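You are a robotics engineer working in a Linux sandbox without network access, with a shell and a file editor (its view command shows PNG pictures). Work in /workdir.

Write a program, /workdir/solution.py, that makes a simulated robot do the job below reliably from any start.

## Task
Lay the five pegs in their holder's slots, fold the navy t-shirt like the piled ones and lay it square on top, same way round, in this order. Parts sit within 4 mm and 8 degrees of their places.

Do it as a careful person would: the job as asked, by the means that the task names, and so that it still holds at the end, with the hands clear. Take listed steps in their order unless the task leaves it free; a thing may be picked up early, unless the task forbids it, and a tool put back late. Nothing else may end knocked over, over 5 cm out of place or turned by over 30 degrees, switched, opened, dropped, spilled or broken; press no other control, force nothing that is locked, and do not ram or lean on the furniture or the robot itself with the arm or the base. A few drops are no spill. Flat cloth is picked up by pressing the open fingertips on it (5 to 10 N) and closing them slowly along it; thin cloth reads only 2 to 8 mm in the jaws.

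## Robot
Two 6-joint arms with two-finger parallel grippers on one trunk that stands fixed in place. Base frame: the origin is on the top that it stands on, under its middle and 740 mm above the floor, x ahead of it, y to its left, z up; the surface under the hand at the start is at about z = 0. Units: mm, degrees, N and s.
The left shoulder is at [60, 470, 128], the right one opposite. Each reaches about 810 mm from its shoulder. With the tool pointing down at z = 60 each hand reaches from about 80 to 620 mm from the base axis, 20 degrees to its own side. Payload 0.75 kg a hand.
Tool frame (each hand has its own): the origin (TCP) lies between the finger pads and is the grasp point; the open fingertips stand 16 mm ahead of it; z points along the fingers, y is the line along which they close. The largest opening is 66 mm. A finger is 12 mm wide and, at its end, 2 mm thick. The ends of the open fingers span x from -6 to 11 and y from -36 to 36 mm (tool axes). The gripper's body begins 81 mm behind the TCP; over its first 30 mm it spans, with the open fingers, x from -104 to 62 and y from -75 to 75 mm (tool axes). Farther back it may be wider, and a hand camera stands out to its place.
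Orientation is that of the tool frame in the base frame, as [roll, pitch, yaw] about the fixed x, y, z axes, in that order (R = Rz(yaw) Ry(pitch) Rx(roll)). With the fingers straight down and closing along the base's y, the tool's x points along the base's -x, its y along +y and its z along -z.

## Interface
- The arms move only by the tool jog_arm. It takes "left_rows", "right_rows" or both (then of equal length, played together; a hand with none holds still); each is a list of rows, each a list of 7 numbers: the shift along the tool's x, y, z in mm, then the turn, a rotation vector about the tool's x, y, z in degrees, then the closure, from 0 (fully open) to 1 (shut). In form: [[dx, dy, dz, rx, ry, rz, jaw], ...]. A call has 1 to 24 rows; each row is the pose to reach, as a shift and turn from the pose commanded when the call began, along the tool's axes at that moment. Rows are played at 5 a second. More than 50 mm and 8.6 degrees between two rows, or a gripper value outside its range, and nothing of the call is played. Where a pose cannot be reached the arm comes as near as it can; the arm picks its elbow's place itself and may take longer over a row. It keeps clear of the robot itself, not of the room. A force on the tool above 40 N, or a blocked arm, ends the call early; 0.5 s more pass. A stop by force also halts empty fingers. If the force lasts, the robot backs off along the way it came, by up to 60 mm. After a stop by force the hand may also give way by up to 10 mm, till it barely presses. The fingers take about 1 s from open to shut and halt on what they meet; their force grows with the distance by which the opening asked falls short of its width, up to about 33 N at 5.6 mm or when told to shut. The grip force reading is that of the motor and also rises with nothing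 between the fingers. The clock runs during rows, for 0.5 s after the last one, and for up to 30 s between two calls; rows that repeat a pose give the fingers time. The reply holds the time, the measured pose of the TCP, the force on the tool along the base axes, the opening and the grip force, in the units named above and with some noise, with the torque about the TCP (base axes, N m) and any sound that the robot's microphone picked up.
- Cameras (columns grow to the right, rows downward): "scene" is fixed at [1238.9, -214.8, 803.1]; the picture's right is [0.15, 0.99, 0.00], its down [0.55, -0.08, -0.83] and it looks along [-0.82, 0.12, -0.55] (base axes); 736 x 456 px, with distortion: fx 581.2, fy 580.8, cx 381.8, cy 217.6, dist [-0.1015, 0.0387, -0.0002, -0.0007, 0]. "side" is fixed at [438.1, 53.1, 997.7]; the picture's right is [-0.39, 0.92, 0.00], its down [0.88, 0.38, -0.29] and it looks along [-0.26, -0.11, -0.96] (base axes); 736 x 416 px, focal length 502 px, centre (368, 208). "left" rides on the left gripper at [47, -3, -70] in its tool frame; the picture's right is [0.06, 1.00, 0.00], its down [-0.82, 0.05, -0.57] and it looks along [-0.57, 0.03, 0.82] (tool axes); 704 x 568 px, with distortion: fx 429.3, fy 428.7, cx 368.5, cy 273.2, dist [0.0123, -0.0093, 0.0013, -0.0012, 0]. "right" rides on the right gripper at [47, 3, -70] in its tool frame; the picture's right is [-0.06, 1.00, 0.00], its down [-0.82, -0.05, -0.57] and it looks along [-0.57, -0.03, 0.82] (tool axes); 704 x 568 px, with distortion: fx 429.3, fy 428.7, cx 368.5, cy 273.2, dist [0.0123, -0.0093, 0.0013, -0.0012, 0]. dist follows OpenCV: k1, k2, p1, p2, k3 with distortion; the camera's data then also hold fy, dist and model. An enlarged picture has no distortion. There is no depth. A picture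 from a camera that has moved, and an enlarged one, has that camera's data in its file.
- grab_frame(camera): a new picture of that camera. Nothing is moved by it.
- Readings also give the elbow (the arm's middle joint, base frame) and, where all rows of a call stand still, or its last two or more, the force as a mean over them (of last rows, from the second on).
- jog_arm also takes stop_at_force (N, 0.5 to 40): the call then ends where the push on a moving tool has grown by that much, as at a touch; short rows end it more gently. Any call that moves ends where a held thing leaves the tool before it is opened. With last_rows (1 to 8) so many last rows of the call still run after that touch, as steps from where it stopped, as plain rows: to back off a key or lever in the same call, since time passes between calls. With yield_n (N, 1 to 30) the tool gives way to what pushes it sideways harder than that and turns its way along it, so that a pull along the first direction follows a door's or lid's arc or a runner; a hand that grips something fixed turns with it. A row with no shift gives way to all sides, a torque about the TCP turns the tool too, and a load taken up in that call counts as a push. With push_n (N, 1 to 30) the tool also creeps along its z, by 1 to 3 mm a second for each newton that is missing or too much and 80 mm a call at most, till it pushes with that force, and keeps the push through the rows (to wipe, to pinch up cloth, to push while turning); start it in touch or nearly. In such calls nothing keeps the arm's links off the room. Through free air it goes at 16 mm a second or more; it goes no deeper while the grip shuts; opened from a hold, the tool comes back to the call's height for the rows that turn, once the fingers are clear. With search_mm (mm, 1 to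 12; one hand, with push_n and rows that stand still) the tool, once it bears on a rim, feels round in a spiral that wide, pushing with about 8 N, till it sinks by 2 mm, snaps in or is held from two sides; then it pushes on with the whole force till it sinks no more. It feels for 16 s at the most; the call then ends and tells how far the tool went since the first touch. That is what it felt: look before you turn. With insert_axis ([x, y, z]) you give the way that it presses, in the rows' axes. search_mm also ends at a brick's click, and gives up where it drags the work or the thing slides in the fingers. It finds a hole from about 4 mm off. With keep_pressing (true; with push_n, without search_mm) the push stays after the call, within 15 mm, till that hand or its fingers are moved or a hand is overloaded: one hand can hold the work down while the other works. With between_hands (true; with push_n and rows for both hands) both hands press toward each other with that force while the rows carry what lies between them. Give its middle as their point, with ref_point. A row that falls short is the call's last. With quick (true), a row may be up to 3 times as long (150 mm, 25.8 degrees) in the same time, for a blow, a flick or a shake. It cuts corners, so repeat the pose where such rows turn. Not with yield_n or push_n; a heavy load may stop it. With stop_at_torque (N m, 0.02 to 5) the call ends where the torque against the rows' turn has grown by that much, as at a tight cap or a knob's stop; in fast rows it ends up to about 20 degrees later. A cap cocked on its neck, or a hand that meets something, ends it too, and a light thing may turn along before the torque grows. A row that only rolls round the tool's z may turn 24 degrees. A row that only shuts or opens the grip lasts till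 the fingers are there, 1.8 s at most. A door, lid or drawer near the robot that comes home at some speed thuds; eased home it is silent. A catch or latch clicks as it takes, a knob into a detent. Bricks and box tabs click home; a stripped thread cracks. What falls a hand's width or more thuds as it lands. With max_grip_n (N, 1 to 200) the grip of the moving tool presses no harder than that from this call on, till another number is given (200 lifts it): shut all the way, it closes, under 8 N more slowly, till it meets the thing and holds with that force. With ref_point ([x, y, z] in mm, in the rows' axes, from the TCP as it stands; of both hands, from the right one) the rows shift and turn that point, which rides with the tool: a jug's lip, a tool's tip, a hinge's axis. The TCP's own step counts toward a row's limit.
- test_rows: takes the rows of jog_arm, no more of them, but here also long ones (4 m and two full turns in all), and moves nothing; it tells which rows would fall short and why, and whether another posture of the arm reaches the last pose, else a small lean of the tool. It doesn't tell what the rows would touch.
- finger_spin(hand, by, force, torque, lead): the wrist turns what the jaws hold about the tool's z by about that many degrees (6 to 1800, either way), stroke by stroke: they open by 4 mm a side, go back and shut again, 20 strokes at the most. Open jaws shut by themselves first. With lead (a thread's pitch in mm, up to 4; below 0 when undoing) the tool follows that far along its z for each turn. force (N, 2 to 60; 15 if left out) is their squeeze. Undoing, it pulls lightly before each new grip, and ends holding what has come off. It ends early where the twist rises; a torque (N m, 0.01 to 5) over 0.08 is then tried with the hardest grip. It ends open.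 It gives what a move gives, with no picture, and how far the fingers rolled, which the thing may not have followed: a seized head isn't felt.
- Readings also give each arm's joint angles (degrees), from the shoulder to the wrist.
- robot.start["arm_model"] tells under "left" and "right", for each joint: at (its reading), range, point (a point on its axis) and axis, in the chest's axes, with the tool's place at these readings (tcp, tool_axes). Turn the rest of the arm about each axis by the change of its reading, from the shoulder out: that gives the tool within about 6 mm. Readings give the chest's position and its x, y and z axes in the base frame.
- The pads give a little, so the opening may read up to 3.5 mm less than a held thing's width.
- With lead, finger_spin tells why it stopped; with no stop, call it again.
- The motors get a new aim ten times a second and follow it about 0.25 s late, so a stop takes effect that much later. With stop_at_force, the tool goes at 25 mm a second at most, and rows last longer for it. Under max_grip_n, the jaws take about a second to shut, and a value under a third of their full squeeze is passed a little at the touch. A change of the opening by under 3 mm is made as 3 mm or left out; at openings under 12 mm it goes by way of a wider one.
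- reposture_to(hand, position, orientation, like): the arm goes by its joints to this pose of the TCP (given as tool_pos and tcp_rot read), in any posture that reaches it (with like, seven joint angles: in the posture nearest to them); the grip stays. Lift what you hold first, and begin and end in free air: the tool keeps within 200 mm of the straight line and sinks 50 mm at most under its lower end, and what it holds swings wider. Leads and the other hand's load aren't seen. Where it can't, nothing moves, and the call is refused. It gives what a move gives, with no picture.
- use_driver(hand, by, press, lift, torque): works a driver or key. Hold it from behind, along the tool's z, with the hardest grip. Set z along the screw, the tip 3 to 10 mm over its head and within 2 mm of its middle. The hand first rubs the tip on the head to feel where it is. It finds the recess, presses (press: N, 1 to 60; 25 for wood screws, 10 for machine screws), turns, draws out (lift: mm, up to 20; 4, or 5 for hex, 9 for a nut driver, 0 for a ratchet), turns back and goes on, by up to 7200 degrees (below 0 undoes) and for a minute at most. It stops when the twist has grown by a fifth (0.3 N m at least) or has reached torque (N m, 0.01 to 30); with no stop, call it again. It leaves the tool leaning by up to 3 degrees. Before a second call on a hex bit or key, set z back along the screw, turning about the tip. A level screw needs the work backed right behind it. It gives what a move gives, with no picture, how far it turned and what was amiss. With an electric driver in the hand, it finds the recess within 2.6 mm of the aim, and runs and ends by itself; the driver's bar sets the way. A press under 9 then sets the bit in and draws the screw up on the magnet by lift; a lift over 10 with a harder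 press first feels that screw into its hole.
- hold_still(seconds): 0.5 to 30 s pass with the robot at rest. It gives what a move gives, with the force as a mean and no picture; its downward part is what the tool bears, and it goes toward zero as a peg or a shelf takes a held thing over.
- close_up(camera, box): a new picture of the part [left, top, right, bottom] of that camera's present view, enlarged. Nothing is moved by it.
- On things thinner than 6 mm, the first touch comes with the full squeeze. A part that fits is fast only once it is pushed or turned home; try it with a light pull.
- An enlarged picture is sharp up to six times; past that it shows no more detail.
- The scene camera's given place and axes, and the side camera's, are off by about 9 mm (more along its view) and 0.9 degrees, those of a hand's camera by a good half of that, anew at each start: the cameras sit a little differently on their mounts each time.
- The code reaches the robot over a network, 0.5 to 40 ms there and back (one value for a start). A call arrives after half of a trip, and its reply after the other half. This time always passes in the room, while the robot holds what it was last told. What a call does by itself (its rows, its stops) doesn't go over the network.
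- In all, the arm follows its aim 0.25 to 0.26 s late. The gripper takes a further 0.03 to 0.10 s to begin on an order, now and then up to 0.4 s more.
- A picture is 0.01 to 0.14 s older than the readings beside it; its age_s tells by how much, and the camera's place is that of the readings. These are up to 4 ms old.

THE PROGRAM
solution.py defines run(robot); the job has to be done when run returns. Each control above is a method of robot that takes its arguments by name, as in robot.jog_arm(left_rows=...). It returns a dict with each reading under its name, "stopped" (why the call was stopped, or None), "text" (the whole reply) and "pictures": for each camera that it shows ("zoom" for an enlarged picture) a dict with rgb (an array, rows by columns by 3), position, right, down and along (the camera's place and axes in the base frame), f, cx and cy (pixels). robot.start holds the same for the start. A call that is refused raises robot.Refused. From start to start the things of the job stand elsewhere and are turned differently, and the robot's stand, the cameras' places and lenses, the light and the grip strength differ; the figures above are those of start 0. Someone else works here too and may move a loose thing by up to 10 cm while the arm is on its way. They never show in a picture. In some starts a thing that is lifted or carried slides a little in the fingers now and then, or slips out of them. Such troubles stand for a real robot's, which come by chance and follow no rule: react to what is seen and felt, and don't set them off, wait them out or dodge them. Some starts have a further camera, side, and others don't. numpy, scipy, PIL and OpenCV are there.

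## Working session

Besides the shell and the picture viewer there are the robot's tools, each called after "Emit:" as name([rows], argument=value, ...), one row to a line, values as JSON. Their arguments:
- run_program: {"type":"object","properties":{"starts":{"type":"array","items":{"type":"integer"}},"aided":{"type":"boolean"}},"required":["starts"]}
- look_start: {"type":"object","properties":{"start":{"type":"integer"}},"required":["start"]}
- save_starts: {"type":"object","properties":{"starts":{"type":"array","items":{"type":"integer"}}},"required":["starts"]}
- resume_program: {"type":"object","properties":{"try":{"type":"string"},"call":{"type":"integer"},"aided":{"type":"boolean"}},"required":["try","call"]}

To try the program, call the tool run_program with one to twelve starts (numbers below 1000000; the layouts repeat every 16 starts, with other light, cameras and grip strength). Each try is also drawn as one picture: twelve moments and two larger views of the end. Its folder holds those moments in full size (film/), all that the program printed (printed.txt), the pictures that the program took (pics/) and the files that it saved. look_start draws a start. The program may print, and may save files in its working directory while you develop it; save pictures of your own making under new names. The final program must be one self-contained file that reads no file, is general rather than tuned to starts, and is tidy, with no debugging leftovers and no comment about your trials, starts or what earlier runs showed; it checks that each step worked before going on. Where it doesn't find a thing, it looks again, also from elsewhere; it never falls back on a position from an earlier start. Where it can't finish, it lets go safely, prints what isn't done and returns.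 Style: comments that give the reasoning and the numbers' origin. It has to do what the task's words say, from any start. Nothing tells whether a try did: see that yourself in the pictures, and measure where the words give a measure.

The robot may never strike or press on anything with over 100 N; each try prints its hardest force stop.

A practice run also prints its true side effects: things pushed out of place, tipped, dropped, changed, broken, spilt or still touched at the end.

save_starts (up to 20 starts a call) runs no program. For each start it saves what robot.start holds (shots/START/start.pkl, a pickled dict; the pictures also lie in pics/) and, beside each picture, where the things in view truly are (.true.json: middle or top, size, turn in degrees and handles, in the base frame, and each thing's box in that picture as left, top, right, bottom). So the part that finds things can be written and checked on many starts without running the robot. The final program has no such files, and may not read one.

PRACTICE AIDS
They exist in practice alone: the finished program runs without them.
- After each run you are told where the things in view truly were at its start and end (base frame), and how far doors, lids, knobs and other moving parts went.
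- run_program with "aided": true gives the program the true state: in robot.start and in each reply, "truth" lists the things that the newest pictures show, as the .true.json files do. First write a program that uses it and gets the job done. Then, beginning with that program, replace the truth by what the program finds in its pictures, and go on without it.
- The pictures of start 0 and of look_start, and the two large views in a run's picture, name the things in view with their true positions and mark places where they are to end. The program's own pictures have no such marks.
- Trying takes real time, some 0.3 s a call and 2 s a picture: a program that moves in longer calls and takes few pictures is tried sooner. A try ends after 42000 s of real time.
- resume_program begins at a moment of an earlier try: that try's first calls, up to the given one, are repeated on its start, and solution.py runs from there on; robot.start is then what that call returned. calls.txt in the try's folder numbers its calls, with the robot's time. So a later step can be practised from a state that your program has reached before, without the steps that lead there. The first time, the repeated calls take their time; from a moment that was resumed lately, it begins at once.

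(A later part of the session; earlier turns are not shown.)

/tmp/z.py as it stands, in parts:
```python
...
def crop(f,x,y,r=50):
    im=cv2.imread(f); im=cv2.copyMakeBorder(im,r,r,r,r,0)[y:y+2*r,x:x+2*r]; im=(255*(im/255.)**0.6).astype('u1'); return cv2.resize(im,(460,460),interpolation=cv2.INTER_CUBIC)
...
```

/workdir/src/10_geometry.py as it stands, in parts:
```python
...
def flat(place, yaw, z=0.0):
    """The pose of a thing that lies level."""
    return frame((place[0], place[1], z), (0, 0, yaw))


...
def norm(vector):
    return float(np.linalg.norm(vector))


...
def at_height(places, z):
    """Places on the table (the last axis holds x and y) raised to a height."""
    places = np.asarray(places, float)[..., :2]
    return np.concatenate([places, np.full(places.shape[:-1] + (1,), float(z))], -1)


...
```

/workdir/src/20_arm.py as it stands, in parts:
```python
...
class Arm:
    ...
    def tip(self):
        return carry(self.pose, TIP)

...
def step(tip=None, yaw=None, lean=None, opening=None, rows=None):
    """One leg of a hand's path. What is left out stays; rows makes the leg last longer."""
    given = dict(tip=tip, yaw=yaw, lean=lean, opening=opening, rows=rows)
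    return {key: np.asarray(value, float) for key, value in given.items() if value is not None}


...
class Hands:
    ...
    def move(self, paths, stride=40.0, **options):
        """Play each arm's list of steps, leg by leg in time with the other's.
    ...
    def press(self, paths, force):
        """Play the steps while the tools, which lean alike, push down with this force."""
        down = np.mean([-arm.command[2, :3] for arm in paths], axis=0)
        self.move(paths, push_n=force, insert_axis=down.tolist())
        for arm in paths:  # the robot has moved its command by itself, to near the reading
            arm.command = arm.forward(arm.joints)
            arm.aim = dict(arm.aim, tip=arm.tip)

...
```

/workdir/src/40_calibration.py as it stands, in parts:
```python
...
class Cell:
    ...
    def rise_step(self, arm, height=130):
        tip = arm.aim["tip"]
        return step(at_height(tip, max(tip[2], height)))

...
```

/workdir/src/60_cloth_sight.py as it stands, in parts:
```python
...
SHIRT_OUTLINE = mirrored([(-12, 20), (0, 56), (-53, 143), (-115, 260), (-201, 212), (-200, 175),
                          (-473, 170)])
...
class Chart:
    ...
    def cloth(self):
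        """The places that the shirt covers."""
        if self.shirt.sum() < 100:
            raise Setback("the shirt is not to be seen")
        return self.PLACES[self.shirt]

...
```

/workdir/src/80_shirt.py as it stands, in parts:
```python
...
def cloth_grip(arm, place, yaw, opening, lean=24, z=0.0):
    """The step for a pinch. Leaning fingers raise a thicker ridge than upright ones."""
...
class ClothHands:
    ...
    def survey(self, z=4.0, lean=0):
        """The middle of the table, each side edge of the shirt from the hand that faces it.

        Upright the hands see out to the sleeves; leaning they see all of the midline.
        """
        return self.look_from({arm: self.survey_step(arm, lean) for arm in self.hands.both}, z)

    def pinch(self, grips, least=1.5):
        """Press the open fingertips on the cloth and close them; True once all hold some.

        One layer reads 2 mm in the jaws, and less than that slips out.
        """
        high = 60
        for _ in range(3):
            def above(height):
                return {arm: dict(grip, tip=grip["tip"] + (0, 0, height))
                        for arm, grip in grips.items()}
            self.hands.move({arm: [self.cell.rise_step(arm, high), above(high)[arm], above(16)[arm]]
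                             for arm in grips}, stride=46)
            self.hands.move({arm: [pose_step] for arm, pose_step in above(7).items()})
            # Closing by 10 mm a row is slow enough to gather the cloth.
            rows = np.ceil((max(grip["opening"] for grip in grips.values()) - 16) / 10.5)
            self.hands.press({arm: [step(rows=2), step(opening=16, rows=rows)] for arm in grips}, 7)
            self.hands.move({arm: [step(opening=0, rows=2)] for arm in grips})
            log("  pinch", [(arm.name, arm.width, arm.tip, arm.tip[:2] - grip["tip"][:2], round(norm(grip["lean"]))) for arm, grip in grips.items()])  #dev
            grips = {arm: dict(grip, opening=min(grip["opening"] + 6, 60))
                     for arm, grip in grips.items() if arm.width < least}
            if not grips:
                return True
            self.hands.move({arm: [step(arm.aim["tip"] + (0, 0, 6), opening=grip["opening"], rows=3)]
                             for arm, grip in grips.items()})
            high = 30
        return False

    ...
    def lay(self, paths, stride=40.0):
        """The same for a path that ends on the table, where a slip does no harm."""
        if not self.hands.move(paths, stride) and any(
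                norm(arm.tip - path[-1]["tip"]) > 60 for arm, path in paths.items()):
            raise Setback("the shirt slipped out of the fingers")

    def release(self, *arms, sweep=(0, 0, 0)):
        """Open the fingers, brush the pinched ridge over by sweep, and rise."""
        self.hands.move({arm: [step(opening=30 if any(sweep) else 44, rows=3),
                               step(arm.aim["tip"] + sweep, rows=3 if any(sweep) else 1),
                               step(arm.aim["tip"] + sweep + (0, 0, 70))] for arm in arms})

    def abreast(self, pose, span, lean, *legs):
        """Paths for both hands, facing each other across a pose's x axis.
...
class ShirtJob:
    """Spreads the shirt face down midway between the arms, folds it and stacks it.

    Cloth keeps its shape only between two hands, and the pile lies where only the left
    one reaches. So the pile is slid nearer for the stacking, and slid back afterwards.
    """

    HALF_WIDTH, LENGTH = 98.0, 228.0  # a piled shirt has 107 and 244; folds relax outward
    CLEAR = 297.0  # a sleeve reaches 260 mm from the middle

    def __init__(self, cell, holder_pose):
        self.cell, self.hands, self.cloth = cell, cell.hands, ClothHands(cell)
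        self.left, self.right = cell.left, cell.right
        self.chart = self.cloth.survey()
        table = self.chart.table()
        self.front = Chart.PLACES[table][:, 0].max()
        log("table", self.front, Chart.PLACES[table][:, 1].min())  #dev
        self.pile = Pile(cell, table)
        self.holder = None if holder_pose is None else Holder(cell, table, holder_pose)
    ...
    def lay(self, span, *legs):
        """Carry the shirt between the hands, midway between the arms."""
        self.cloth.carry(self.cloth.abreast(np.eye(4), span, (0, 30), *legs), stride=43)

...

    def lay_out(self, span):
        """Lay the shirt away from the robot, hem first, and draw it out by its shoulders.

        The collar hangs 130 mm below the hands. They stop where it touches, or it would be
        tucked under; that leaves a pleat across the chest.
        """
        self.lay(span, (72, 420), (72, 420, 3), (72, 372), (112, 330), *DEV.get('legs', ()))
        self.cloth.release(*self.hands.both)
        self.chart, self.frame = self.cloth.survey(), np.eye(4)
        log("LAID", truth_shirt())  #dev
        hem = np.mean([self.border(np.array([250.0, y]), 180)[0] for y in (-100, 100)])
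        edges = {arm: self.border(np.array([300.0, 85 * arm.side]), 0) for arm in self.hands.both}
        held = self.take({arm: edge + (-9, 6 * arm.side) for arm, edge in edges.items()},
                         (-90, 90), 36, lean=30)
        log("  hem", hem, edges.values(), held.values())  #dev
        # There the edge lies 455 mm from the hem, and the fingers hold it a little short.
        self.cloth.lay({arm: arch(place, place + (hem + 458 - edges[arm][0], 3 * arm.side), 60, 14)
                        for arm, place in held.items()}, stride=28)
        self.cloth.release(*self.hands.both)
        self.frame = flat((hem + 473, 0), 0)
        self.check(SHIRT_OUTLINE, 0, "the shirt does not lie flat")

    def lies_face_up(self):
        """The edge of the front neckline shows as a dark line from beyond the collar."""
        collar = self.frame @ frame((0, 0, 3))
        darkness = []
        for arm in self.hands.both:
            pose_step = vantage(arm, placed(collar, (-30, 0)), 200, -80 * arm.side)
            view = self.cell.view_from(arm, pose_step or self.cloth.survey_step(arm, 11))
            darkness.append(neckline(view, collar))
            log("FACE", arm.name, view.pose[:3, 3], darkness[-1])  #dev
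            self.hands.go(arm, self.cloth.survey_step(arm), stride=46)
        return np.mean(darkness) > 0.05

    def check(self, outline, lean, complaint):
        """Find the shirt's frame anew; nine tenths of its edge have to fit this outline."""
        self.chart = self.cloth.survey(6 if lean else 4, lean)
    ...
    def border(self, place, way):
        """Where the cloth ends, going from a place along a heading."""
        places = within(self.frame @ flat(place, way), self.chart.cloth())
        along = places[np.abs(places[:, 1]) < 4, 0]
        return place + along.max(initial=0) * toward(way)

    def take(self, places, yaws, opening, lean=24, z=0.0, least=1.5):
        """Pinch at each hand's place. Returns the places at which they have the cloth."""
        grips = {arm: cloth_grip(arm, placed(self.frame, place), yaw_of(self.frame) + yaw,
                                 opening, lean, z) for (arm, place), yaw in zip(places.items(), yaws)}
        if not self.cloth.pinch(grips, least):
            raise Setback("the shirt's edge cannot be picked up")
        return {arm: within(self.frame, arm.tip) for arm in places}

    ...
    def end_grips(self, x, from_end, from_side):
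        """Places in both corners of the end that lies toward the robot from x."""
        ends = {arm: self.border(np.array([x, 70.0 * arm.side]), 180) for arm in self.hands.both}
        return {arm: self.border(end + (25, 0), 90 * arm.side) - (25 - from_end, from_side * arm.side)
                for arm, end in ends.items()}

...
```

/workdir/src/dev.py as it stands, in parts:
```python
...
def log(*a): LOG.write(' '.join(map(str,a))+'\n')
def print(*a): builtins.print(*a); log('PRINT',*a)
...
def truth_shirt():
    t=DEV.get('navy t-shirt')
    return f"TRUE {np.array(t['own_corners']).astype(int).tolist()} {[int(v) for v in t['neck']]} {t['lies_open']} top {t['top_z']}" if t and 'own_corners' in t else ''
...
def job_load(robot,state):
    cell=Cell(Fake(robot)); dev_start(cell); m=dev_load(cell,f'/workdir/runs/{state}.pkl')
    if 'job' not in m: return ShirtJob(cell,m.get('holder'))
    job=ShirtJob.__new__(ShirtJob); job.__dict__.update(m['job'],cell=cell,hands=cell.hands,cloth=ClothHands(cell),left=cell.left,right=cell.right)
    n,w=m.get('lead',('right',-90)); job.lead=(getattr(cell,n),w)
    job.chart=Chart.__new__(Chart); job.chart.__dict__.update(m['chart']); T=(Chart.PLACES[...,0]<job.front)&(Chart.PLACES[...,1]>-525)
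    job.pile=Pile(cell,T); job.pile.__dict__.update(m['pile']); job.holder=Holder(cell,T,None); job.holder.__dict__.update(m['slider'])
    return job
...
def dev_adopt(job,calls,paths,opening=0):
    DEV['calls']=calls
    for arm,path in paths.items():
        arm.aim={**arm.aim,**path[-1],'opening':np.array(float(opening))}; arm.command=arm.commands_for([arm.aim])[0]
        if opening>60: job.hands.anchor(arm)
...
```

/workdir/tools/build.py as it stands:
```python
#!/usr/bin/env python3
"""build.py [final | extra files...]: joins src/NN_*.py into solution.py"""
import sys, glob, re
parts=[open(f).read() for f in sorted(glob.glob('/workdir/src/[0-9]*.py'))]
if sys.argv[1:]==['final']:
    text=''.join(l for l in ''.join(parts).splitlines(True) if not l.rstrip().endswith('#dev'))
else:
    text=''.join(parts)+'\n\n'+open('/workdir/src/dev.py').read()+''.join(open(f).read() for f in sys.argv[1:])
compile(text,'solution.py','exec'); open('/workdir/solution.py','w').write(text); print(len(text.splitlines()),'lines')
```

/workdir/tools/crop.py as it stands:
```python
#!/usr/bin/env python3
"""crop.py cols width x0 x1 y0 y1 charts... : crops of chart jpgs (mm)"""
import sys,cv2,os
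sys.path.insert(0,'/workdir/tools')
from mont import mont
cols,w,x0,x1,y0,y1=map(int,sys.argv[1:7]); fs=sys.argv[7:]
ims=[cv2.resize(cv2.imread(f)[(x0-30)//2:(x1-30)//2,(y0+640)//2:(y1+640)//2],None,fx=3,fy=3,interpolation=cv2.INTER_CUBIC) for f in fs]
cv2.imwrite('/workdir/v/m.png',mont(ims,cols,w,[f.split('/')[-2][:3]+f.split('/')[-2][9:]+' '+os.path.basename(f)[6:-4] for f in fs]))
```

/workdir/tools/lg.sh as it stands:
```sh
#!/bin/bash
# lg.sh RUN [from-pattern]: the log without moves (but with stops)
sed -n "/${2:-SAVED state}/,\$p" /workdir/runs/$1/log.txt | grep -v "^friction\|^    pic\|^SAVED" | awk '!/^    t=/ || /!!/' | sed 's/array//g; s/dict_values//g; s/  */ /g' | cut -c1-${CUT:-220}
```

View /workdir/v/m.png

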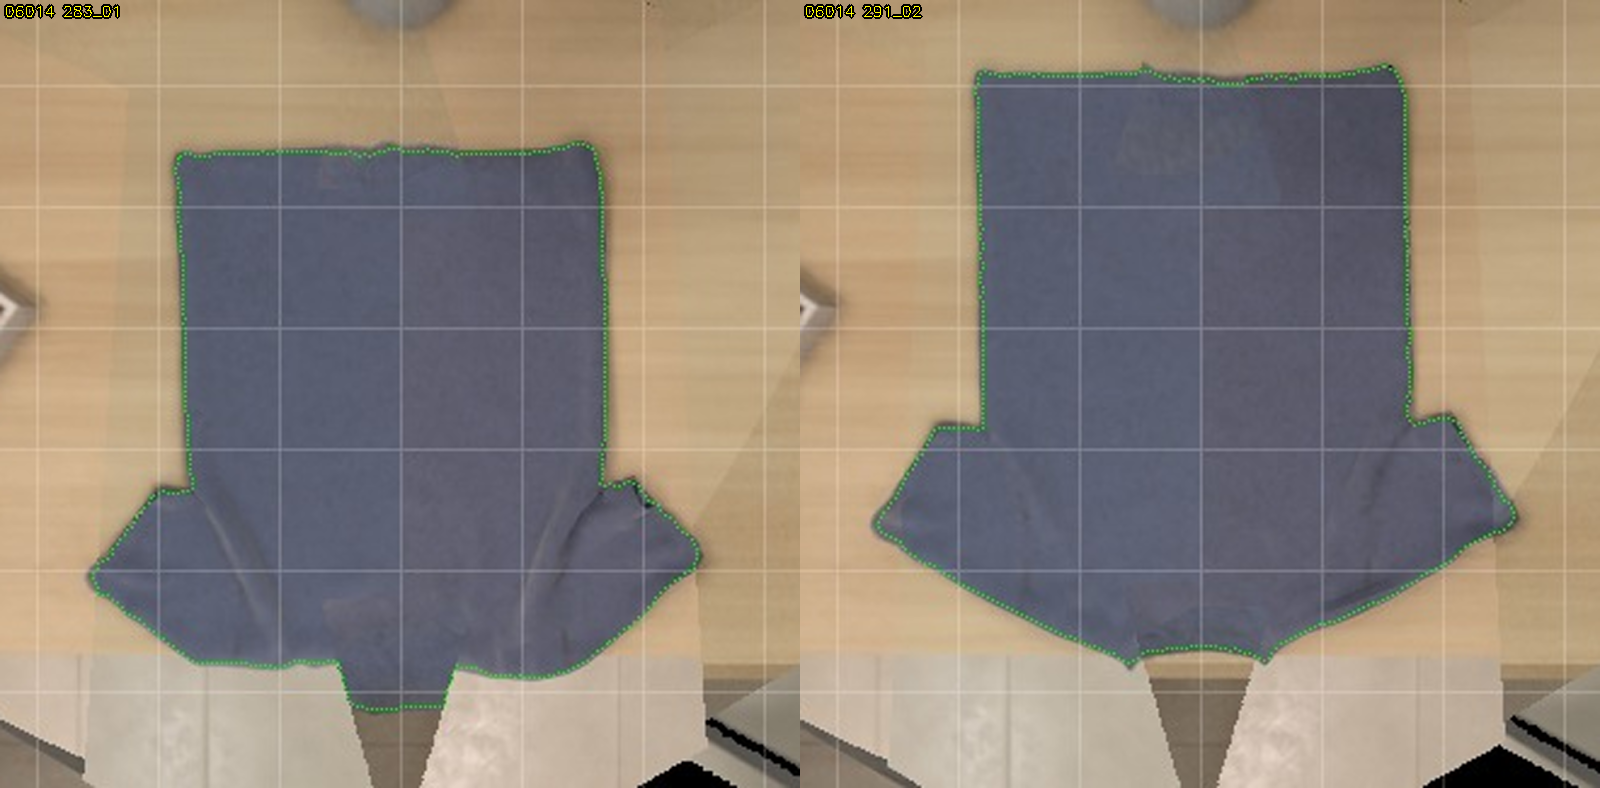

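```bash
cd /workdir
python3 - <<'E'
p='src/80_shirt.py'; s=open(p).read()
a=s.index('    def pinch(self, grips, least=1.5):'); b=s.index('            # Closing by 10 mm a row')
s=s[:a]+'''    def come_down(self, grips, high=60):
        """Bring the fingertips from above to where they nearly touch the cloth."""
        def above(arm, height):
            return dict(grips[arm], tip=grips[arm]["tip"] + (0, 0, height))
        self.hands.move({arm: [self.cell.rise_step(arm, high), above(arm, high), above(arm, 16)]
                         for arm in grips}, stride=46)
        self.hands.move({arm: [above(arm, 7)] for arm in grips})

    def wipe(self, grips, ends):
        """Press the fingertips on the cloth and slide it, till they are at these places."""
        self.come_down(grips)
        rows = max(norm(ends[arm] - arm.tip[:2]) for arm in grips) / 12
        self.hands.press({arm: [step(rows=3), step(at_height(ends[arm], arm.aim["tip"][2]), rows=rows)]
                          for arm in grips}, 5)
        self.hands.move({arm: [step(arm.tip + (0, 0, 70))] for arm in grips})

    def pinch(self, grips, least=1.5):
        """Press the open fingertips on the cloth and close them; True once all hold some.

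        One layer reads 2 mm in the jaws, and less than that slips out.
        """
        for high in (60, 30, 30):
            self.come_down(grips, high)
'''+s[b:]
s=s.replace("""                             for arm, grip in grips.items()})
            high = 30
""","""                             for arm, grip in grips.items()})
""")
a=s.index('    def lay_out(self, span):'); b=s.index('    def lies_face_up(self):')
s=s[:a]+'''    def lay_out(self, span):
        """Lay the shirt away from the robot, hem first, and draw it smooth from both ends.

        The collar hangs 130 mm below the hands. They turn back where it touches, or it would
        be overrun; that leaves a pleat across the chest.
        """
        self.lay(span, (72, 420), (72, 420, 3), (72, 372), (112, 330), *DEV.get('legs', ()))
        self.cloth.release(*self.hands.both)
        self.chart, self.frame = self.cloth.survey(), np.eye(4)
        log("LAID", truth_shirt())  #dev
        self.draw_by_shoulders()
        self.chart = self.cloth.survey()
        log("DRAWN", truth_shirt())  #dev
        self.draw_by_hem()
        self.frame = flat((self.HEM + 485, 0), 0)
        self.check(SHIRT_OUTLINE, 0, "the shirt does not lie flat")

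    def draw_by_shoulders(self):
        """Just beyond the table's edge, a collar that is tucked under falls out."""
        held = self.take({arm: self.border(np.array([300.0, 85 * arm.side]), 0) + (-9, 6 * arm.side)
                          for arm in self.hands.both}, (-90, 90), 36, lean=30)
        end = self.front + 10
        self.cloth.lay({arm: [step((x + 25, y, 50)), step((end, y + 3 * arm.side, 65)), step(rows=2),
                              step((end, y + 3 * arm.side, 16))]
                        for arm, (x, y) in held.items()}, stride=28)
        self.cloth.release(*self.hands.both)

    def draw_by_hem(self):
        """Slide the shirt back onto the table, square and midway between the arms."""
        corners = self.end_grips(300, 22, 24)
        span = norm(corners[self.left] - corners[self.right]) + 16  # leaning fingers drift inward
        self.cloth.wipe({arm: cloth_grip(arm, place, -90 * arm.side, 16, 20)
                         for arm, place in corners.items()},
                        {arm: np.array([self.HEM + 18, arm.side * span / 2]) for arm in corners})

'''+s[b:]
s=s.replace("""    CLEAR = 297.0  # a sleeve reaches 260 mm from the middle
""","""    CLEAR = 297.0  # a sleeve reaches 260 mm from the middle
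    HEM = 82.0  # of the spread shirt, which just fits between the pole and the table's edge
""")
open(p,'w').write(s)
E
cat > exp/r.py <<'E'
def run(robot):
    try:
        job=job_load(robot,'057_start14/room')
        dev_adopt(job,253,job.cloth.abreast(np.eye(4),485,(0,30),(250,420)))
        DEV['legs']=((380,135),(365,25))
        job.lay_out(485)
    except Setback as e: print(e)
E
cat > tools/x.sh <<'E'
#!/bin/bash
# newest run: log without moves + charts
cd /workdir; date; R=${R:-$(ls runs | tail -1)}; echo $R; CUT=220 tools/lg.sh $R . ; python3 tools/crop.py ${COLS:-3} ${W:-620} 30 680 -330 330 runs/$R/chart_*.jpg
E
chmod +x tools/x.sh; python3 tools/build.py exp/r.py && python3 tools/lint.py
```

```text
2390 lines
```

Emit:
resume_program(try="057_start14", call=253, aided=true)

```text
start 14: the program ran to its end; ended at 433 s after 24 calls; force stops 0; side effects: none; picture: runs/061_start14/film.png
truly, at the start (base frame, mm): peg holder middle [409.0, -296.0, 8.0], turned 41.0 degrees; line peg middle [334.0, -144.0, 8.0], turned 43.0 degrees; line peg middle [476.0, 42.0, 8.0], turned 49.0 degrees; line peg middle [393.0, 4.0, 8.0], turned 77.0 degrees; line peg middle [170.0, -98.0, 8.0], turned -110.0 degrees; line peg middle [241.0, 104.0, 8.0], turned 72.0 degrees; navy t-shirt middle [292.0, 248.0, 26.0], its own corners (two of the hem, then the upper outer ends) [[340.0, 283.0, 6.0], [325.0, 231.0, 2.0], [274.0, 278.0, 1.0], [327.0, 106.0, 7.0]], the middle of its top edge [262.0, 201.0, 2.0], 20% lying open
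truly, at the end (base frame, mm): peg holder middle [326.0, -387.0, 8.0], turned 55.0 degrees; line peg middle [353.0, -405.0, 14.0], turned 56.0 degrees; line peg middle [271.0, -347.0, 14.0], turned 53.0 degrees; line peg middle [326.0, -386.0, 14.0], turned 54.0 degrees; line peg middle [381.0, -425.0, 14.0], turned -125.0 degrees; line peg middle [300.0, -367.0, 14.0], turned 54.0 degrees; navy t-shirt middle [338.0, 3.0, 3.0], its own corners (two of the hem, then the upper outer ends) [[79.0, -174.0, 2.0], [83.0, 180.0, 12.0], [472.0, 258.0, 2.0], [463.0, -261.0, 2.0]], the middle of its top edge [560.0, 1.0, 2.0], 100% lying open
```

```bash
cd /workdir && tools/x.sh
```

```text
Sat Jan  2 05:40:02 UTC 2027
061_start14
LAID TRUE [[87, -168, 2], [95, 175, 5], [369, 251, 2], [368, -256, 1]] [376, 2, 2] 0.67 top 43.0
 pinch [('left', 2.2, ([411.9, 86. , 10.8]), ([ 4.9, -5. ]), 30), ('right', 2.4, ([413.8, -81.2, 9.5]), ([4.8, 9.8]), 30)]
DRAWN TRUE [[188, -167, 2], [193, 179, 13], [523, 221, 2], [556, -247, 2]] [580, -1, -63] 0.83 top 24.0
CHECK [569.7 -2.8] -0.6 [ 5.3 11.2 12.2 15.2] TRUE [[79, -174, 2], [83, 180, 12], [472, 258, 2], [463, -261, 2]] [560, 1, 2] 1.0 top 21.0
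```

View /workdir/v/m.png

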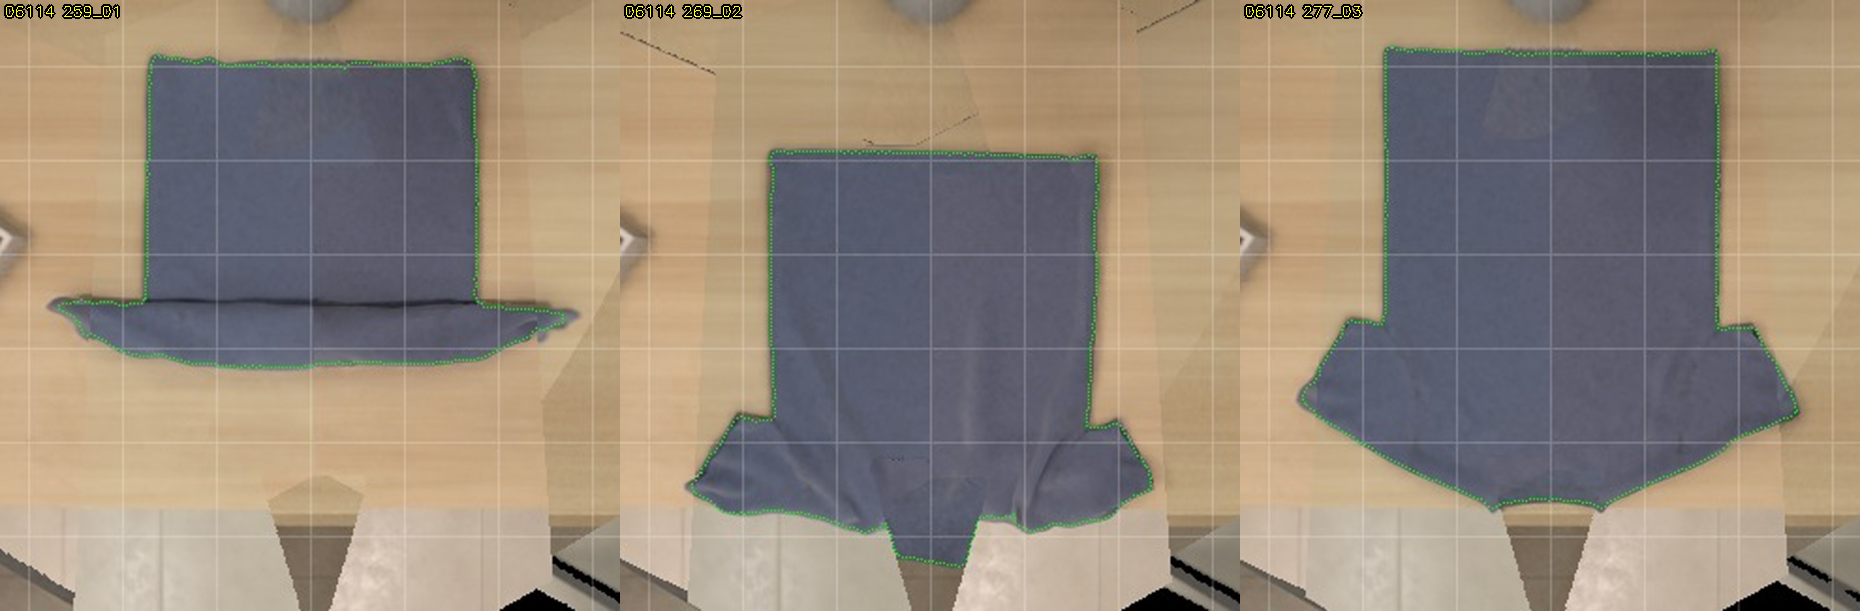

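```bash
cd /workdir
sed -n '/DONE stack/,$p' runs/057_start14/log.txt | cut -c1-260; grep -c . runs/057_start14/log.txt; sed -n 1,241p src/40_calibration.py | grep -n "def " 
```

```text
==== DONE stack t 745.0 w 6163
friction [4.  8.1 5.2 0.  0.2 1.1] [-0.4 -4.3  1.8  1.5  0.2 -1.1]
SAVED stack1 after call 443
    t=749.9 w=6167 #444 n=22 r tip=[ 267.6 -499.2  301. ] miss=[-2.4  0.8  1. ] F=[ 0.1  0.6 -2.3] w=66.0
    t=753.9 w=6170 #445 n=17 l tip=[147.9 281.1 293.3] miss=[-0.4  2.6 -0.4] F=[ 0.4  1.8 -2.2] w=66.0
    pic 446 left
    t=755.6 w=6172 #447 n=6 l tip=[248.8 273.3 292. ] miss=[ 0.8  1.6 -1.7] F=[-1.8  2.1 -3.7] w=66.0
    pic 448 left
STACK [-11.2  -4.9   3.2  -6.8] [14.3 -1.8] 8.903849774444097 TRUE [[234, 205, 48], [261, 348, 51], [290, 257, 46], [297, 279, 57]] [220, 275, 41] 0.28 top 80.0 TRUE (342,267,-2) (334,278,-5) BOX {'corners': [[103.0, -100.0], [108.0, 95.0], [-115.0, 107.0], [-
    pic 449 scene
    pic 450 scene
    t=757.4 w=6175 #451 n=5 l tip=[199.6 274.4 292.9] miss=[ 1.4 -0.7 -0.8] F=[ 2.6 -0.3  1.8] w=66.0
    pic 452 left
  pile [347.5 265.5] -3.7 [ 3.2  6.6 10. ]
  slide pile [347.5 265.5] -3.7 290 TRUE (342,267,-2) (334,278,-5)
  stroke 1 [343.8 363.3] 8
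    t=762.6 w=6180 #453 n=18 l tip=[353.7 125.5  53. ] miss=[-1.3 -0.2 -2. ] F=[ 1.  -0.3  1.5] w=66.0
    t=764.9 w=6182 #454 n=2 l tip=[353.1 126.4   5.5] miss=[-1.9  0.7 -4.5] F=[ 0.7 -0.2  1.1] w=66.0
    t=767.0 w=6217 #455 n=8 l tip=[371.9 258.4   5.5] miss=[-3.3 -1.3 -4.5] F=[ 3.3 -4.3 -0.8] w=66.0
    t=768.6 w=6240 #456 n=5 l tip=[378.6 234.3 148.3] miss=[-0.1 -0.6 -1.7] F=[ 0.5  0.4 -1.7] w=66.0
    t=772.5 w=6242 #457 n=17 l tip=[210.9 335.7 298. ] miss=[-0.4 -1.3 -2.1] F=[ 0.2 -0.9  0.6] w=66.0
    pic 458 left
  pile [347.8 363.2] 4.3 [ 3.   6.4 10.5]
  slide pile [347.8 363.2] 4.3 193 TRUE (342,364,6) (329,364,3)
  stroke 1 [334.2 446. ] 14
    t=777.5 w=6247 #459 n=17 l tip=[373.8 225.9  52.8] miss=[-1.   0.1 -2.2] F=[ 1.  -0.5  1.7] w=66.0
    t=779.9 w=6249 #460 n=2 l tip=[372.7 226.9   7.4] miss=[-2.1  1.1 -2.6] F=[ 0.7 -1.3  0.8] w=66.0
    t=781.8 w=6282 #461 n=7 l tip=[376.  345.2   7.3] miss=[-0.9 -1.2 -2.7] F=[ 3.4 -3.1 -2.1] w=66.0
    t=783.4 w=6302 #462 n=5 l tip=[385.2 320.7 147.5] miss=[ 2.1 -1.6 -2.5] F=[ 0.1  0.3 -2.2] w=66.0
    t=787.3 w=6305 #463 n=17 l tip=[256.7 402.1 316.5] miss=[ 2.5 -1.4  0.1] F=[ 1.3 -1.   0.3] w=66.0
    pic 464 left
  pile [337.1 446.2] 10.4 [ 3.3  6.5 15.1]
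  slide pile [337.1 446.2] 10.4 110 TRUE (332,447,12) (319,442,9)
  stroke 1 [304.2 552.9] 24
    t=792.3 w=6310 #465 n=17 l tip=[374.7 313.3  54.4] miss=[-3.9  0.8 -0.6] F=[ 0.9 -0.2  2. ] w=66.0
    t=794.6 w=6311 #466 n=2 l tip=[374.6 312.6   8.4] miss=[-4.   0.1 -1.6] F=[-0.6  0.8  1. ] w=66.0
    t=797.0 w=6350 #467 n=9 l tip=[362.8 460.9   8.7] miss=[ 0.1 -0.9 -1.3] F=[ 4.3 -2.3 -0.9] w=66.0
    t=798.5 w=6371 #468 n=5 l tip=[372.3 438.6 146.9] miss=[-0.5 -0.3 -3.1] F=[ 0.1 -0.6 -2.4] w=66.0
    t=803.0 w=6374 #469 n=20 l tip=[272.  499.9 299.3] miss=[ 2.  -0.1 -0.7] F=[ 0.8 -0.1  0.2] w=66.0
    pic 470 left
  pile [303.5 552.9] 20.4 [2.  4.  6.3]
  slide pile [303.5 552.9] 20.4 1 TRUE (302,554,22) (290,550,19)
    t=805.1 w=6376 #471 n=7 r tip=[ 247.7 -413.   182. ] miss=[-1.6  1.3 -0.5] F=[ 3.2 -0.1  1.1] w=66.0
    pic 472 right
  slide holder [ 326.6 -391.2] 54.7 114 TRUE (326,-387,55)
  stroke 0 [ 341.7 -367.7] 60
    t=808.6 w=6380 #473 n=10 r tip=[ 285.1 -460.2   51.6] miss=[-4.1  0.1 -0.9] F=[ 0.5 -0.2  1.7] w=54.0
    t=811.1 w=6381 #474 n=2 r tip=[ 286.1 -460.     6.8] miss=[-3.1  0.3 -0.7] F=[ 0.3 -0.3  1.5] w=54.0
    t=812.2 w=6383 #475 n=3 r tip=[ 325.8 -412.2    6.4] miss=[-0.8 -0.  -1.1] F=[-2.6 -1.6  1.8] w=54.0
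    t=813.8 w=6384 #476 n=5 r tip=[ 312.8 -433.2  154.4] miss=[-1.2  0.5  4.4] F=[-0.8 -0.6 -1.7] w=54.0
    t=816.1 w=6386 #477 n=9 r tip=[ 254.2 -397.5  176.8] miss=[-2.9  0.9 -1.2] F=[-1.5 -0.7 -1.3] w=64.1
    pic 478 right
  slide holder [ 343.8 -363.3] 59.9 83 TRUE (343,-359,60)
  stroke 0 [ 397.8 -299.5] 40
    t=820.1 w=6391 #479 n=10 r tip=[ 289.4 -423.6   49.4] miss=[-4.4  0.8 -3.1] F=[0.9 1.  0.9] w=53.0
    t=822.5 w=6392 #480 n=2 r tip=[ 289.8 -424.6    3.5] miss=[-4.1 -0.1 -4. ] F=[ 1.  -0.6  2.3] w=53.0
    t=823.4 w=6393 #481 n=7 r tip=[ 294.8 -418.     2.9] miss=[-59.7 -98.7  -4.6] F=[ 2.4  1.4 -0.7] w=55.0 !! stopped in row 3 (right hand): the force on the tool passed its limit at 40 N (the readings are from after the stop); the commanded pose is now the m
    t=825.0 w=6394 #482 n=5 r tip=[ 276.3 -434.9  153.1] miss=[ 0.7 -0.9  3.1] F=[-0.5 -1.  -2.1] w=55.0
    t=827.1 w=6395 #483 n=8 r tip=[ 317.6 -343.8  183.7] miss=[ 0.2 -3.7  5.7] F=[-1.9 -1.6 -1. ] w=63.8
    pic 484 right
  slide holder [ 344.6 -363.1] 59.9 82 TRUE (343,-359,60)
  stroke 0 [ 398.5 -299.2] 40
    t=830.9 w=6400 #485 n=9 r tip=[ 292.7 -428.2   50. ] miss=[-2.  -3.9 -2.5] F=[-0.2  0.   1.9] w=54.2
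    t=833.3 w=6401 #486 n=2 r tip=[ 291.2 -427.4    6.7] miss=[-3.5 -3.1 -0.8] F=[-0.2  0.2  2.7] w=54.2
    t=835.2 w=6404 #487 n=7 r tip=[ 355.2 -322.     9.7] miss=[ 0.1 -3.   2.2] F=[-2.7 -2.3  0.5] w=54.2
    t=836.8 w=6406 #488 n=5 r tip=[ 335.8 -338.1  155.9] miss=[-0.2 -3.1  5.9] F=[ 0.1 -0.7 -2. ] w=54.2
    t=838.5 w=6407 #489 n=6 r tip=[ 316.9 -342.9  180.8] miss=[-1.2 -3.2  2.8] F=[-0.9 -1.2 -1.8] w=66.0
    pic 490 right
  slide holder [ 405.1 -298.7] 39.4 1 TRUE (404,-294,39)
    t=840.7 w=6409 #491 n=7 r tip=[ 267.5 -502.   302. ] miss=[-2.5 -2.   2. ] F=[ 0.7 -0.2 -2.8] w=66.0
PRINT All done.
769
8:def vantage(arm, target, distance, turn=0.0, lean=0.0):
25:def fingertip_corners(dark):
44:    def __init__(self, robot, hands):
55:    def look(self, name):
59:    def study(self, view):
66:    def conclude(self):
78:    def holder(self):
82:    def pegs(self):
85:    def _find_fingers(self, camera, views):
101:    def _record(self, view):
120:    def _identify(self, seen):
134:    def _solve(self):
139:        def misfit(unknowns):
175:    def __init__(self, robot):
181:    def rest_step(self, arm):
185:    def rest(self, *arms):
194:    def rise_step(self, arm, height=130):
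198:    def view_from(self, arm, pose_step):
203:    def look_at(self, place, distance):
209:    def let_go(self):
218:    def calibrate(self):
233:    def _study_target(self, arm, number):
```

```bash
cd /workdir && cat src/50_pegs.py
```

```text
# ---------------------------------------------------------------------- pegs

class PegJob:
    """Lays the pegs in the slots with the right hand; the left hands on what only it reaches.

    A slot leaves a peg 1.6 mm on each side and 1.9 mm at each end, and no room for fingers.
    """

    GRIP_HEIGHT = 7.5  # the fingertips take only the peg's upper half
    GRIP_OFFSET = 6.0  # toward the camera, which then sees both ends of the peg
    TILT = 12.0  # with the prongs 7 mm down in a slot the fingertips are still above its rim
    SIDE_LOOKS = ((200, -100), (480, -100), (480, -400), (250, -300), (250, 150), (480, 150),
                  (300, 380))

    def __init__(self, cell):
        self.cell, self.hands, self.eyes = cell, cell.hands, cell.eyes
        self.right = cell.right
        self.holder = self.eyes.holder()
        self.filled = [False] * len(SLOT_OFFSETS)
        self.loose = []
        self.scene = None
        self.tried = []  # where pegs have been reached for, so that others go first next time

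    def run(self):
        """True once a look shows a peg down in each slot."""
        setbacks = 0
        for _ in range(25):
            try:
                self.survey()
                if all(self.filled):
                    return True
                self.move_one()
                setbacks = 0
            except Setback as setback:
                print("Pegs:", setback)
                self.cell.let_go()
                setbacks += 1
                if setbacks > 4:
                    break
        return False

    # ---- looking

    def slot(self, number, turn=0):
        return nudged(self.holder, (0, SLOT_OFFSETS[number], SLOT_FLOOR, 0, 0, turn))

    def over_holder(self, place, margin=0.0):
        local = carry(inverse(self.holder), at_height(place, 0))[:2]
        return bool(np.all(np.abs(local) < HOLDER_SIZE / 2 + margin))

    def survey(self):
        """Find the holder, the slots that are filled and the pegs that are still loose."""
        places = itertools.cycle(self.SIDE_LOOKS)
        for attempt in range(10):
            views = None if self.holder is None else self.inspect_slots()
            if views:
                break
            if attempt % 3 == 0:
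                self.cell.rest(*self.hands.both)
                found = find_holder(self.eyes.look("scene"), sizes=(8, 8, 8, 1.5, 1.5, 5))
            else:
                found = find_holder(self.cell.look_at(next(places), 260))
            self.holder = found and flat(found[0][:2, 3], yaw_of(found[0]))
        else:
            raise Setback("the holder is not to be seen")
        if all(self.filled):
            return
        self.loose = []
        self.scene = self.eyes.look("scene")
        for view in views + [self.scene]:
            self.note_pegs(view)
        for place in self.SIDE_LOOKS:
            if self.loose:
                return
            self.note_pegs(self.cell.look_at(place, 260), least=0.3)
        if not self.loose:
            raise Setback("no loose peg is to be seen")

    def inspect_slots(self):
        """View the holder from two sides, or from all four if a peg seems to sit high.

        Each view is placed by the holder itself. Returns none if that has gone.
        """
        self.cell.rest(self.cell.left)
        views = []
        yaws = sorted((yaw_of(self.holder) + turn for turn in range(0, 360, 90)),
                      key=lambda yaw: abs(wrap(yaw - self.right.aim["yaw"])))
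        for yaw in yaws:
            centre = self.holder[:2, 3]
            pose_step = vantage(self.right, centre, 170, wrap(yaw - self.right.bearing(centre)))
            if not pose_step:
                continue
            view = self.cell.view_from(self.right, pose_step)
            seen = self.sight_holder(view)
            if seen is None:
                continue
            if not views or norm(seen[:2, 3] - centre) > 6:
                views, self.holder = [], flat(seen[:2, 3], yaw_of(seen))
            view.pose = self.holder @ inverse(seen) @ view.pose
            views.append(view)
            if len(views) > 1:
                heights = [self.height_in_slot(views, number) for number in range(len(self.filled))]
                # An end on the rim is 7.4 mm up; seated, a peg rocks by 1.6 mm on its spring.
                self.filled = [height is not None and height < 4.2 for height in heights]
                log("filled", self.filled, self.holder[:3, 3], round(yaw_of(self.holder), 1), truth_slots())  #dev
                if self.filled.count(False) == heights.count(None):
                    break
        return views if len(views) > 1 else None

    def sight_holder(self, view):
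        """The holder's pose in a view, turned so that its slots keep their numbers."""
        sizes = (4, 4, 3, 0.5, 0.5, 2)
        found = fit_holder(view, self.holder, sizes) or find_holder(view, self.holder)
        if not found:
            return None
        return nudged(found[0], (0, 0, 0, 0, 0, 180 * (found[0][:2, 0] @ self.holder[:2, 0] < 0)))

    def height_in_slot(self, views, number):
        """How far the higher end of the slot's peg is off the floor; None without a peg."""
        slot = self.slot(number)
        patches = [PegPatch(view, carry(slot, (0, 0, PEG_TOP)), 60, lowest=10) for view in views]
        patches = [patch for patch in patches if patch.judge(slot)[0] > 0.25]
        if len(patches) < 2:
            return None
        pose = max((fit_peg(patches, self.slot(number, turn), (4, 4, 4, 0, 6, 6))
                    for turn in (0, 180)),
                   key=lambda pose: sum(sum(patch.judge(pose)) for patch in patches))
        ends = carry(inverse(slot) @ pose, [(-38, 0, 0), (38, 0, 0)])
        seen = np.mean([patch.judge(pose)[0] for patch in patches])
        log("  slot", number, round(seen, 2), ends[0], ends[1])  #dev
        inside = np.all(np.abs(ends[:, :2]) < [(42.5, 4), (42.5, 9)])
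        return np.abs(ends[:, 2]).max() if seen > 0.55 and inside else np.inf

    def pegs_in(self, view, least):
        """The pegs in a view, but for those that are seated."""
        taken = [self.slot(number)[:2, 3] for number in np.flatnonzero(self.filled)]
        for pose, _ in find_pegs(view, least):
            if self.over_holder(pose[:2, 3], 15):
                # It lies between the holder's floor and its rim, not on the table.
                height = (SLOT_FLOOR + RIM) / 2
                place = view.locate(view.project(carry(pose, (0, 0, 10))), height + 10)[0]
                if self.over_holder(place):
                    if view is self.scene:
                        continue  # too slanting a view to tell a seated peg from another
                    pose = flat(place, yaw_of(pose), height)
            if all(norm(pose[:2, 3] - place) > 14 for place in taken):
                yield pose

    def note_pegs(self, view, least=0.5):
        for pose in self.pegs_in(view, least):
            if all(norm(pose[:2, 3] - other[:2, 3]) > 14 for other in self.loose):
                self.loose.append(pose)

    def peg_in_hand(self, view, expected):
        """The peg's pose in the tool frame, or None if the picture does not make it plain."""
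        if not 12 < view.camera.arm.width < 24:
            raise Setback("the fingers hold no peg")
        pose = view.tool @ expected
        patch = PegPatch(view, carry(pose, (0, 0, 10)), pale=True)
        for _ in range(3):
            pose = fit_peg([patch], pose, (8, 1, 3, 0.5, 5, 2))
        seen, clear = patch.judge(pose)
        change = inverse(view.tool @ expected) @ pose  #dev
        log("  in hand", round(seen, 2), round(clear, 2), change[:3, 3], turn_of(change))  #dev
        return inverse(view.tool) @ pose if seen > 0.72 and clear > 0.88 else None

    # ---- choosing

    def best_grip(self, arm, peg):
        """The cheapest way to take the peg across its waist, as (cost, yaw, pitch, roll).

        A lean along the peg does no harm; one across it rolls the peg in the fingers.
        """
        place = peg[:2, 3]
        grips = sorted((abs(pitch + 1) + 3 * abs(roll) + abs(wrap(yaw - arm.bearing(place))) / 40,
                        yaw, pitch, roll)
                       for yaw in (yaw_of(peg), yaw_of(peg) + 180)
                       for pitch in range(-35, 36, 5) for roll in range(-15, 16, 5))
        for cost, yaw, pitch, roll in grips:
            lean = pitch * toward(yaw) + roll * toward(yaw + 90)
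            grip_place = place - self.GRIP_OFFSET * toward(yaw)
            if all(arm.reaches(tool_pose(at_height(grip_place, z), yaw, lean)) for z in (3, 40)):
                return cost, yaw, pitch, roll
        return None

    def move_one(self):
        def trouble(peg):
            tries = sum(norm(peg[:2, 3] - place) < 20 for place in self.tried)
            return tries - self.over_holder(peg[:2, 3]), norm(peg[:2, 3] - self.holder[:2, 3])
        peg = min(self.loose, key=trouble)
        self.tried.append(peg[:2, 3])
        grips = {arm: self.best_grip(arm, peg) for arm in self.hands.both}
        costs = {arm: grip[0] + (22 if arm is self.cell.left else 0)
                 for arm, grip in grips.items() if grip}
        if not costs:
            raise Setback("a peg is out of reach")
        arm = min(costs, key=costs.get)
        log("peg", peg[:3, 3], round(yaw_of(peg)), arm.name, grips[arm])  #dev
        self.cell.rest(self.hands.other(arm))
        expected = self.pick(arm, peg)
        held = self.peg_in_hand(self.eyes.look(arm.name), expected)
        # A peg that is badly held, or by the left hand, is laid down and taken anew.
        if held is None or arm is not self.right or not self.seat(held):
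            self.lay_aside(arm, expected if held is None else held, peg)

    def slot_path(self, held, number, turn):
        """The tool's poses to look at the slot, hover over it, dip into it and slide home.

        The prongs go in first, 6 mm clear of the slot's end, and then slide up to that end;
        from there the nose cannot miss.
        """
        def tool(gap, height):
            prongs = frame((gap - SLOT_SIZE[0] / 2, 0, RIM - SLOT_FLOOR + height),
                           (0, -self.TILT, 0))
            return (self.slot(number, turn) @ prongs @ frame((PEG_LENGTH / 2, 0, -PEG_BOTTOM))
                    @ inverse(held))
        hover = tool(6, 5)
        look = hover.copy()
        look[:3, 3] += (carry(self.slot(number), (0, 0, RIM - SLOT_FLOOR))
                        - carry(hover, TIP + 60 * SIGHT_LINE))
        return look, hover, tool(6, -5.5), tool(0, -5.5)

    def choose_slot(self, held):
        """An empty slot and the way round that the hand reaches with least roll of the wrist."""
        choices = []
        for number, turn in itertools.product(range(len(self.filled)), (0, 180)):
            tools = self.slot_path(held, number, turn)
            roll = abs(self.right.joints_for(tools[-1])[5])
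            if not self.filled[number] and roll < 155 and all(map(self.right.reaches, tools)):
                choices.append((roll // 30, number, turn))
        return min(choices)[1:] if choices else None

    def near_cloth(self, places, radius):
        ring = radius * np.array([(0, 0)] + [toward(angle) for angle in range(0, 360, 30)])
        grid = at_height(np.asarray(places)[:, None, :2] + ring, 10)
        return self.scene.sample(self.scene.navy, grid).max(1) > 0.5

    # ---- handling

    def pick(self, arm, peg):
        """Take the peg; returns the pose that it should now have in the tool frame."""
        self.hands.go(arm, self.cell.rise_step(arm))
        for _ in range(3):
            grip = self.best_grip(arm, peg)
            if not grip:
                raise Setback("a peg is out of reach")
            _, yaw, pitch, roll = grip
            lean = pitch * toward(yaw) + roll * toward(yaw + 90)
            # The hand stands off along its line of sight, which keeps the peg in view.
            sight = tool_pose((0, 0, 0), yaw, lean)[:3, :3] @ SIGHT_LINE
            back = peg[:3, 3] - 70 * sight
            high = at_height(back, 130 if norm(back[:2] - arm.tip[:2]) > 60 else back[2])
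            self.hands.go(arm, step(high, yaw, lean, FULL_OPENING), step(back), step(rows=1))
            seen = self.sight_peg(arm, peg)
            stayed = (norm(seen[:2, 3] - peg[:2, 3]) < 20
                      and abs(wrap(yaw_of(seen) - yaw_of(peg), 180)) < 15)
            peg = seen
            if stayed:
                break
        yaw += wrap(yaw_of(peg) - yaw, 180)
        lean = pitch * toward(yaw) + roll * toward(yaw + 90)
        height = RIM + 2.5 if self.over_holder(peg[:2, 3], 12) else self.GRIP_HEIGHT
        grip_point = at_height(peg[:2, 3] - self.GRIP_OFFSET * toward(yaw), height)
        # 32 mm leaves 7 mm on each side, and keeps off what lies next to the peg.
        self.hands.go(arm, step(grip_point + (0, 0, 18), yaw, lean, 32), stride=25)
        self.hands.settle(arm, 2.0)
        self.hands.go(arm, step(grip_point, rows=2))
        self.hands.settle(arm, 2.2, tries=2)
        self.hands.go(arm, step(opening=0))
        expected = inverse(tool_pose(arm.tip, yaw, pitch * toward(yaw))) @ peg
        expected[1, 3] = 0
        self.hands.go(arm, step(grip_point + (0, 0, 40)), stride=20)
        return expected

    def sight_peg(self, arm, peg):
        pegs = list(self.pegs_in(self.eyes.look(arm.name), least=0.3))
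        if not pegs:
            raise Setback("a peg is no longer where it was")
        seen = min(pegs, key=lambda pose: norm(pose[:2, 3] - peg[:2, 3]))
        log("  sighted", seen[:3, 3], round(yaw_of(seen), 1), truth_near(seen))  #dev
        return seen

    def travel(self, arm, tool):
        """Carry the peg low, so that it cannot fall far; 115 mm clears the heaped shirt."""
        end = step_to(tool)
        line = np.linspace(arm.aim["tip"][:2], end["tip"][:2], 30)
        line = line[np.linalg.norm(line - line[0], axis=1) > 40]
        height = 115 if len(line) and self.near_cloth(line, 30).any() else 58
        over = dict(end, tip=at_height(end["tip"], max(height, end["tip"][2])))
        self.hands.go(arm, step(at_height(arm.aim["tip"], height)), over, end, step(rows=1),
                      stride=30)

    def lay_aside(self, arm, held, peg):
        """Lay the peg on a clear spot from which the right hand takes it upright."""
        spots = np.array(list(itertools.product(range(170, 460, 30), range(-340, 61, 30))), float)
        spots = spots[~self.near_cloth(spots, 35) & ~self.near_cloth(spots, 70)]
        others = [other[:2, 3] for other in self.loose if other is not peg]
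        spots = [spot for spot in spots if not self.over_holder(spot, 55)
                 and 220 < norm(spot - self.right.shoulder[:2]) < 560]
        spots.sort(key=lambda spot: norm(spot - peg[:2, 3])
                   + sum(20 * max(0, 85 - norm(spot - other)) for other in others))
        yaw = yaw_of(arm.pose @ held)
        for spot, turn in itertools.product(spots, sorted(range(-180, 180, 30), key=abs)):
            above, down = (flat(spot, yaw + turn, z) @ inverse(held) for z in (20, 2))
            if arm.reaches(above) and arm.reaches(down):
                break
        else:
            raise Setback("there is no clear spot for a peg")
        log("  aside", spot)  #dev
        self.travel(arm, above)
        if arm.width < 12:
            raise Setback("a peg slipped out of the fingers")
        self.hands.settle(arm, 3)
        self.hands.go(arm, step_to(down), step(rows=2), stride=10)
        self.hands.go(arm, step(opening=34))
        self.hands.go(arm, self.cell.rise_step(arm, 60))

    def seat(self, held):
        """Put the held peg in a slot. False if it is still in the fingers."""
        arm = self.right
        for _ in range(4):
            choice = self.choose_slot(held)
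            if not choice:
                return False
            # One camera sees both peg and holder, so its own errors drop out.
            self.travel(arm, self.slot_path(held, *choice)[0])
            view = self.eyes.look(arm.name)
            seen = self.peg_in_hand(view, held)
            held = held if seen is None else seen
            holder = self.sight_holder(view)
            if holder is None:
                log("  holder not seen")  #dev
                return False
            moved = norm(holder[:2, 3] - self.holder[:2, 3]) > 12
            log("  holder", (inverse(self.holder) @ holder)[:3, 3], turn_of(inverse(self.holder) @ holder))  #dev
            self.holder = flat(holder[:2, 3], yaw_of(holder), holder[2, 3])
            if not moved and self.dip(*self.slot_path(held, *choice)[1:]):
                return True
        return False

    def dip(self, hover, inside, home):
        """Lower the prongs into the slot and let go. False if they land on its rim."""
        arm = self.right
        for _ in range(2):
            self.hands.go(arm, step_to(hover), stride=12)
            self.hands.settle(arm, 0.7, tries=5, axes=hover[:3, 1])
            self.hands.go(arm, step_to(inside), stride=4)
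            log("  dip", arm.miss() @ hover[:3, :3], arm.miss()[2].round(1))  #dev
            if arm.miss()[2] > 3.3:
                continue
            self.hands.go(arm, step_to(home), stride=4)
            held_width = arm.width
            self.hands.go(arm, step(opening=held_width + 9))
            # Fingers that cannot open are wedged in the slot, and would lift the holder.
            if arm.width > held_width + 5:
                self.hands.go(arm, self.cell.rise_step(arm, 55), stride=15)
                return True
            log("  wedged")  #dev
            self.hands.go(arm, step(opening=0))
            break
        self.hands.go(arm, step_to(hover), stride=12)
        return False
```

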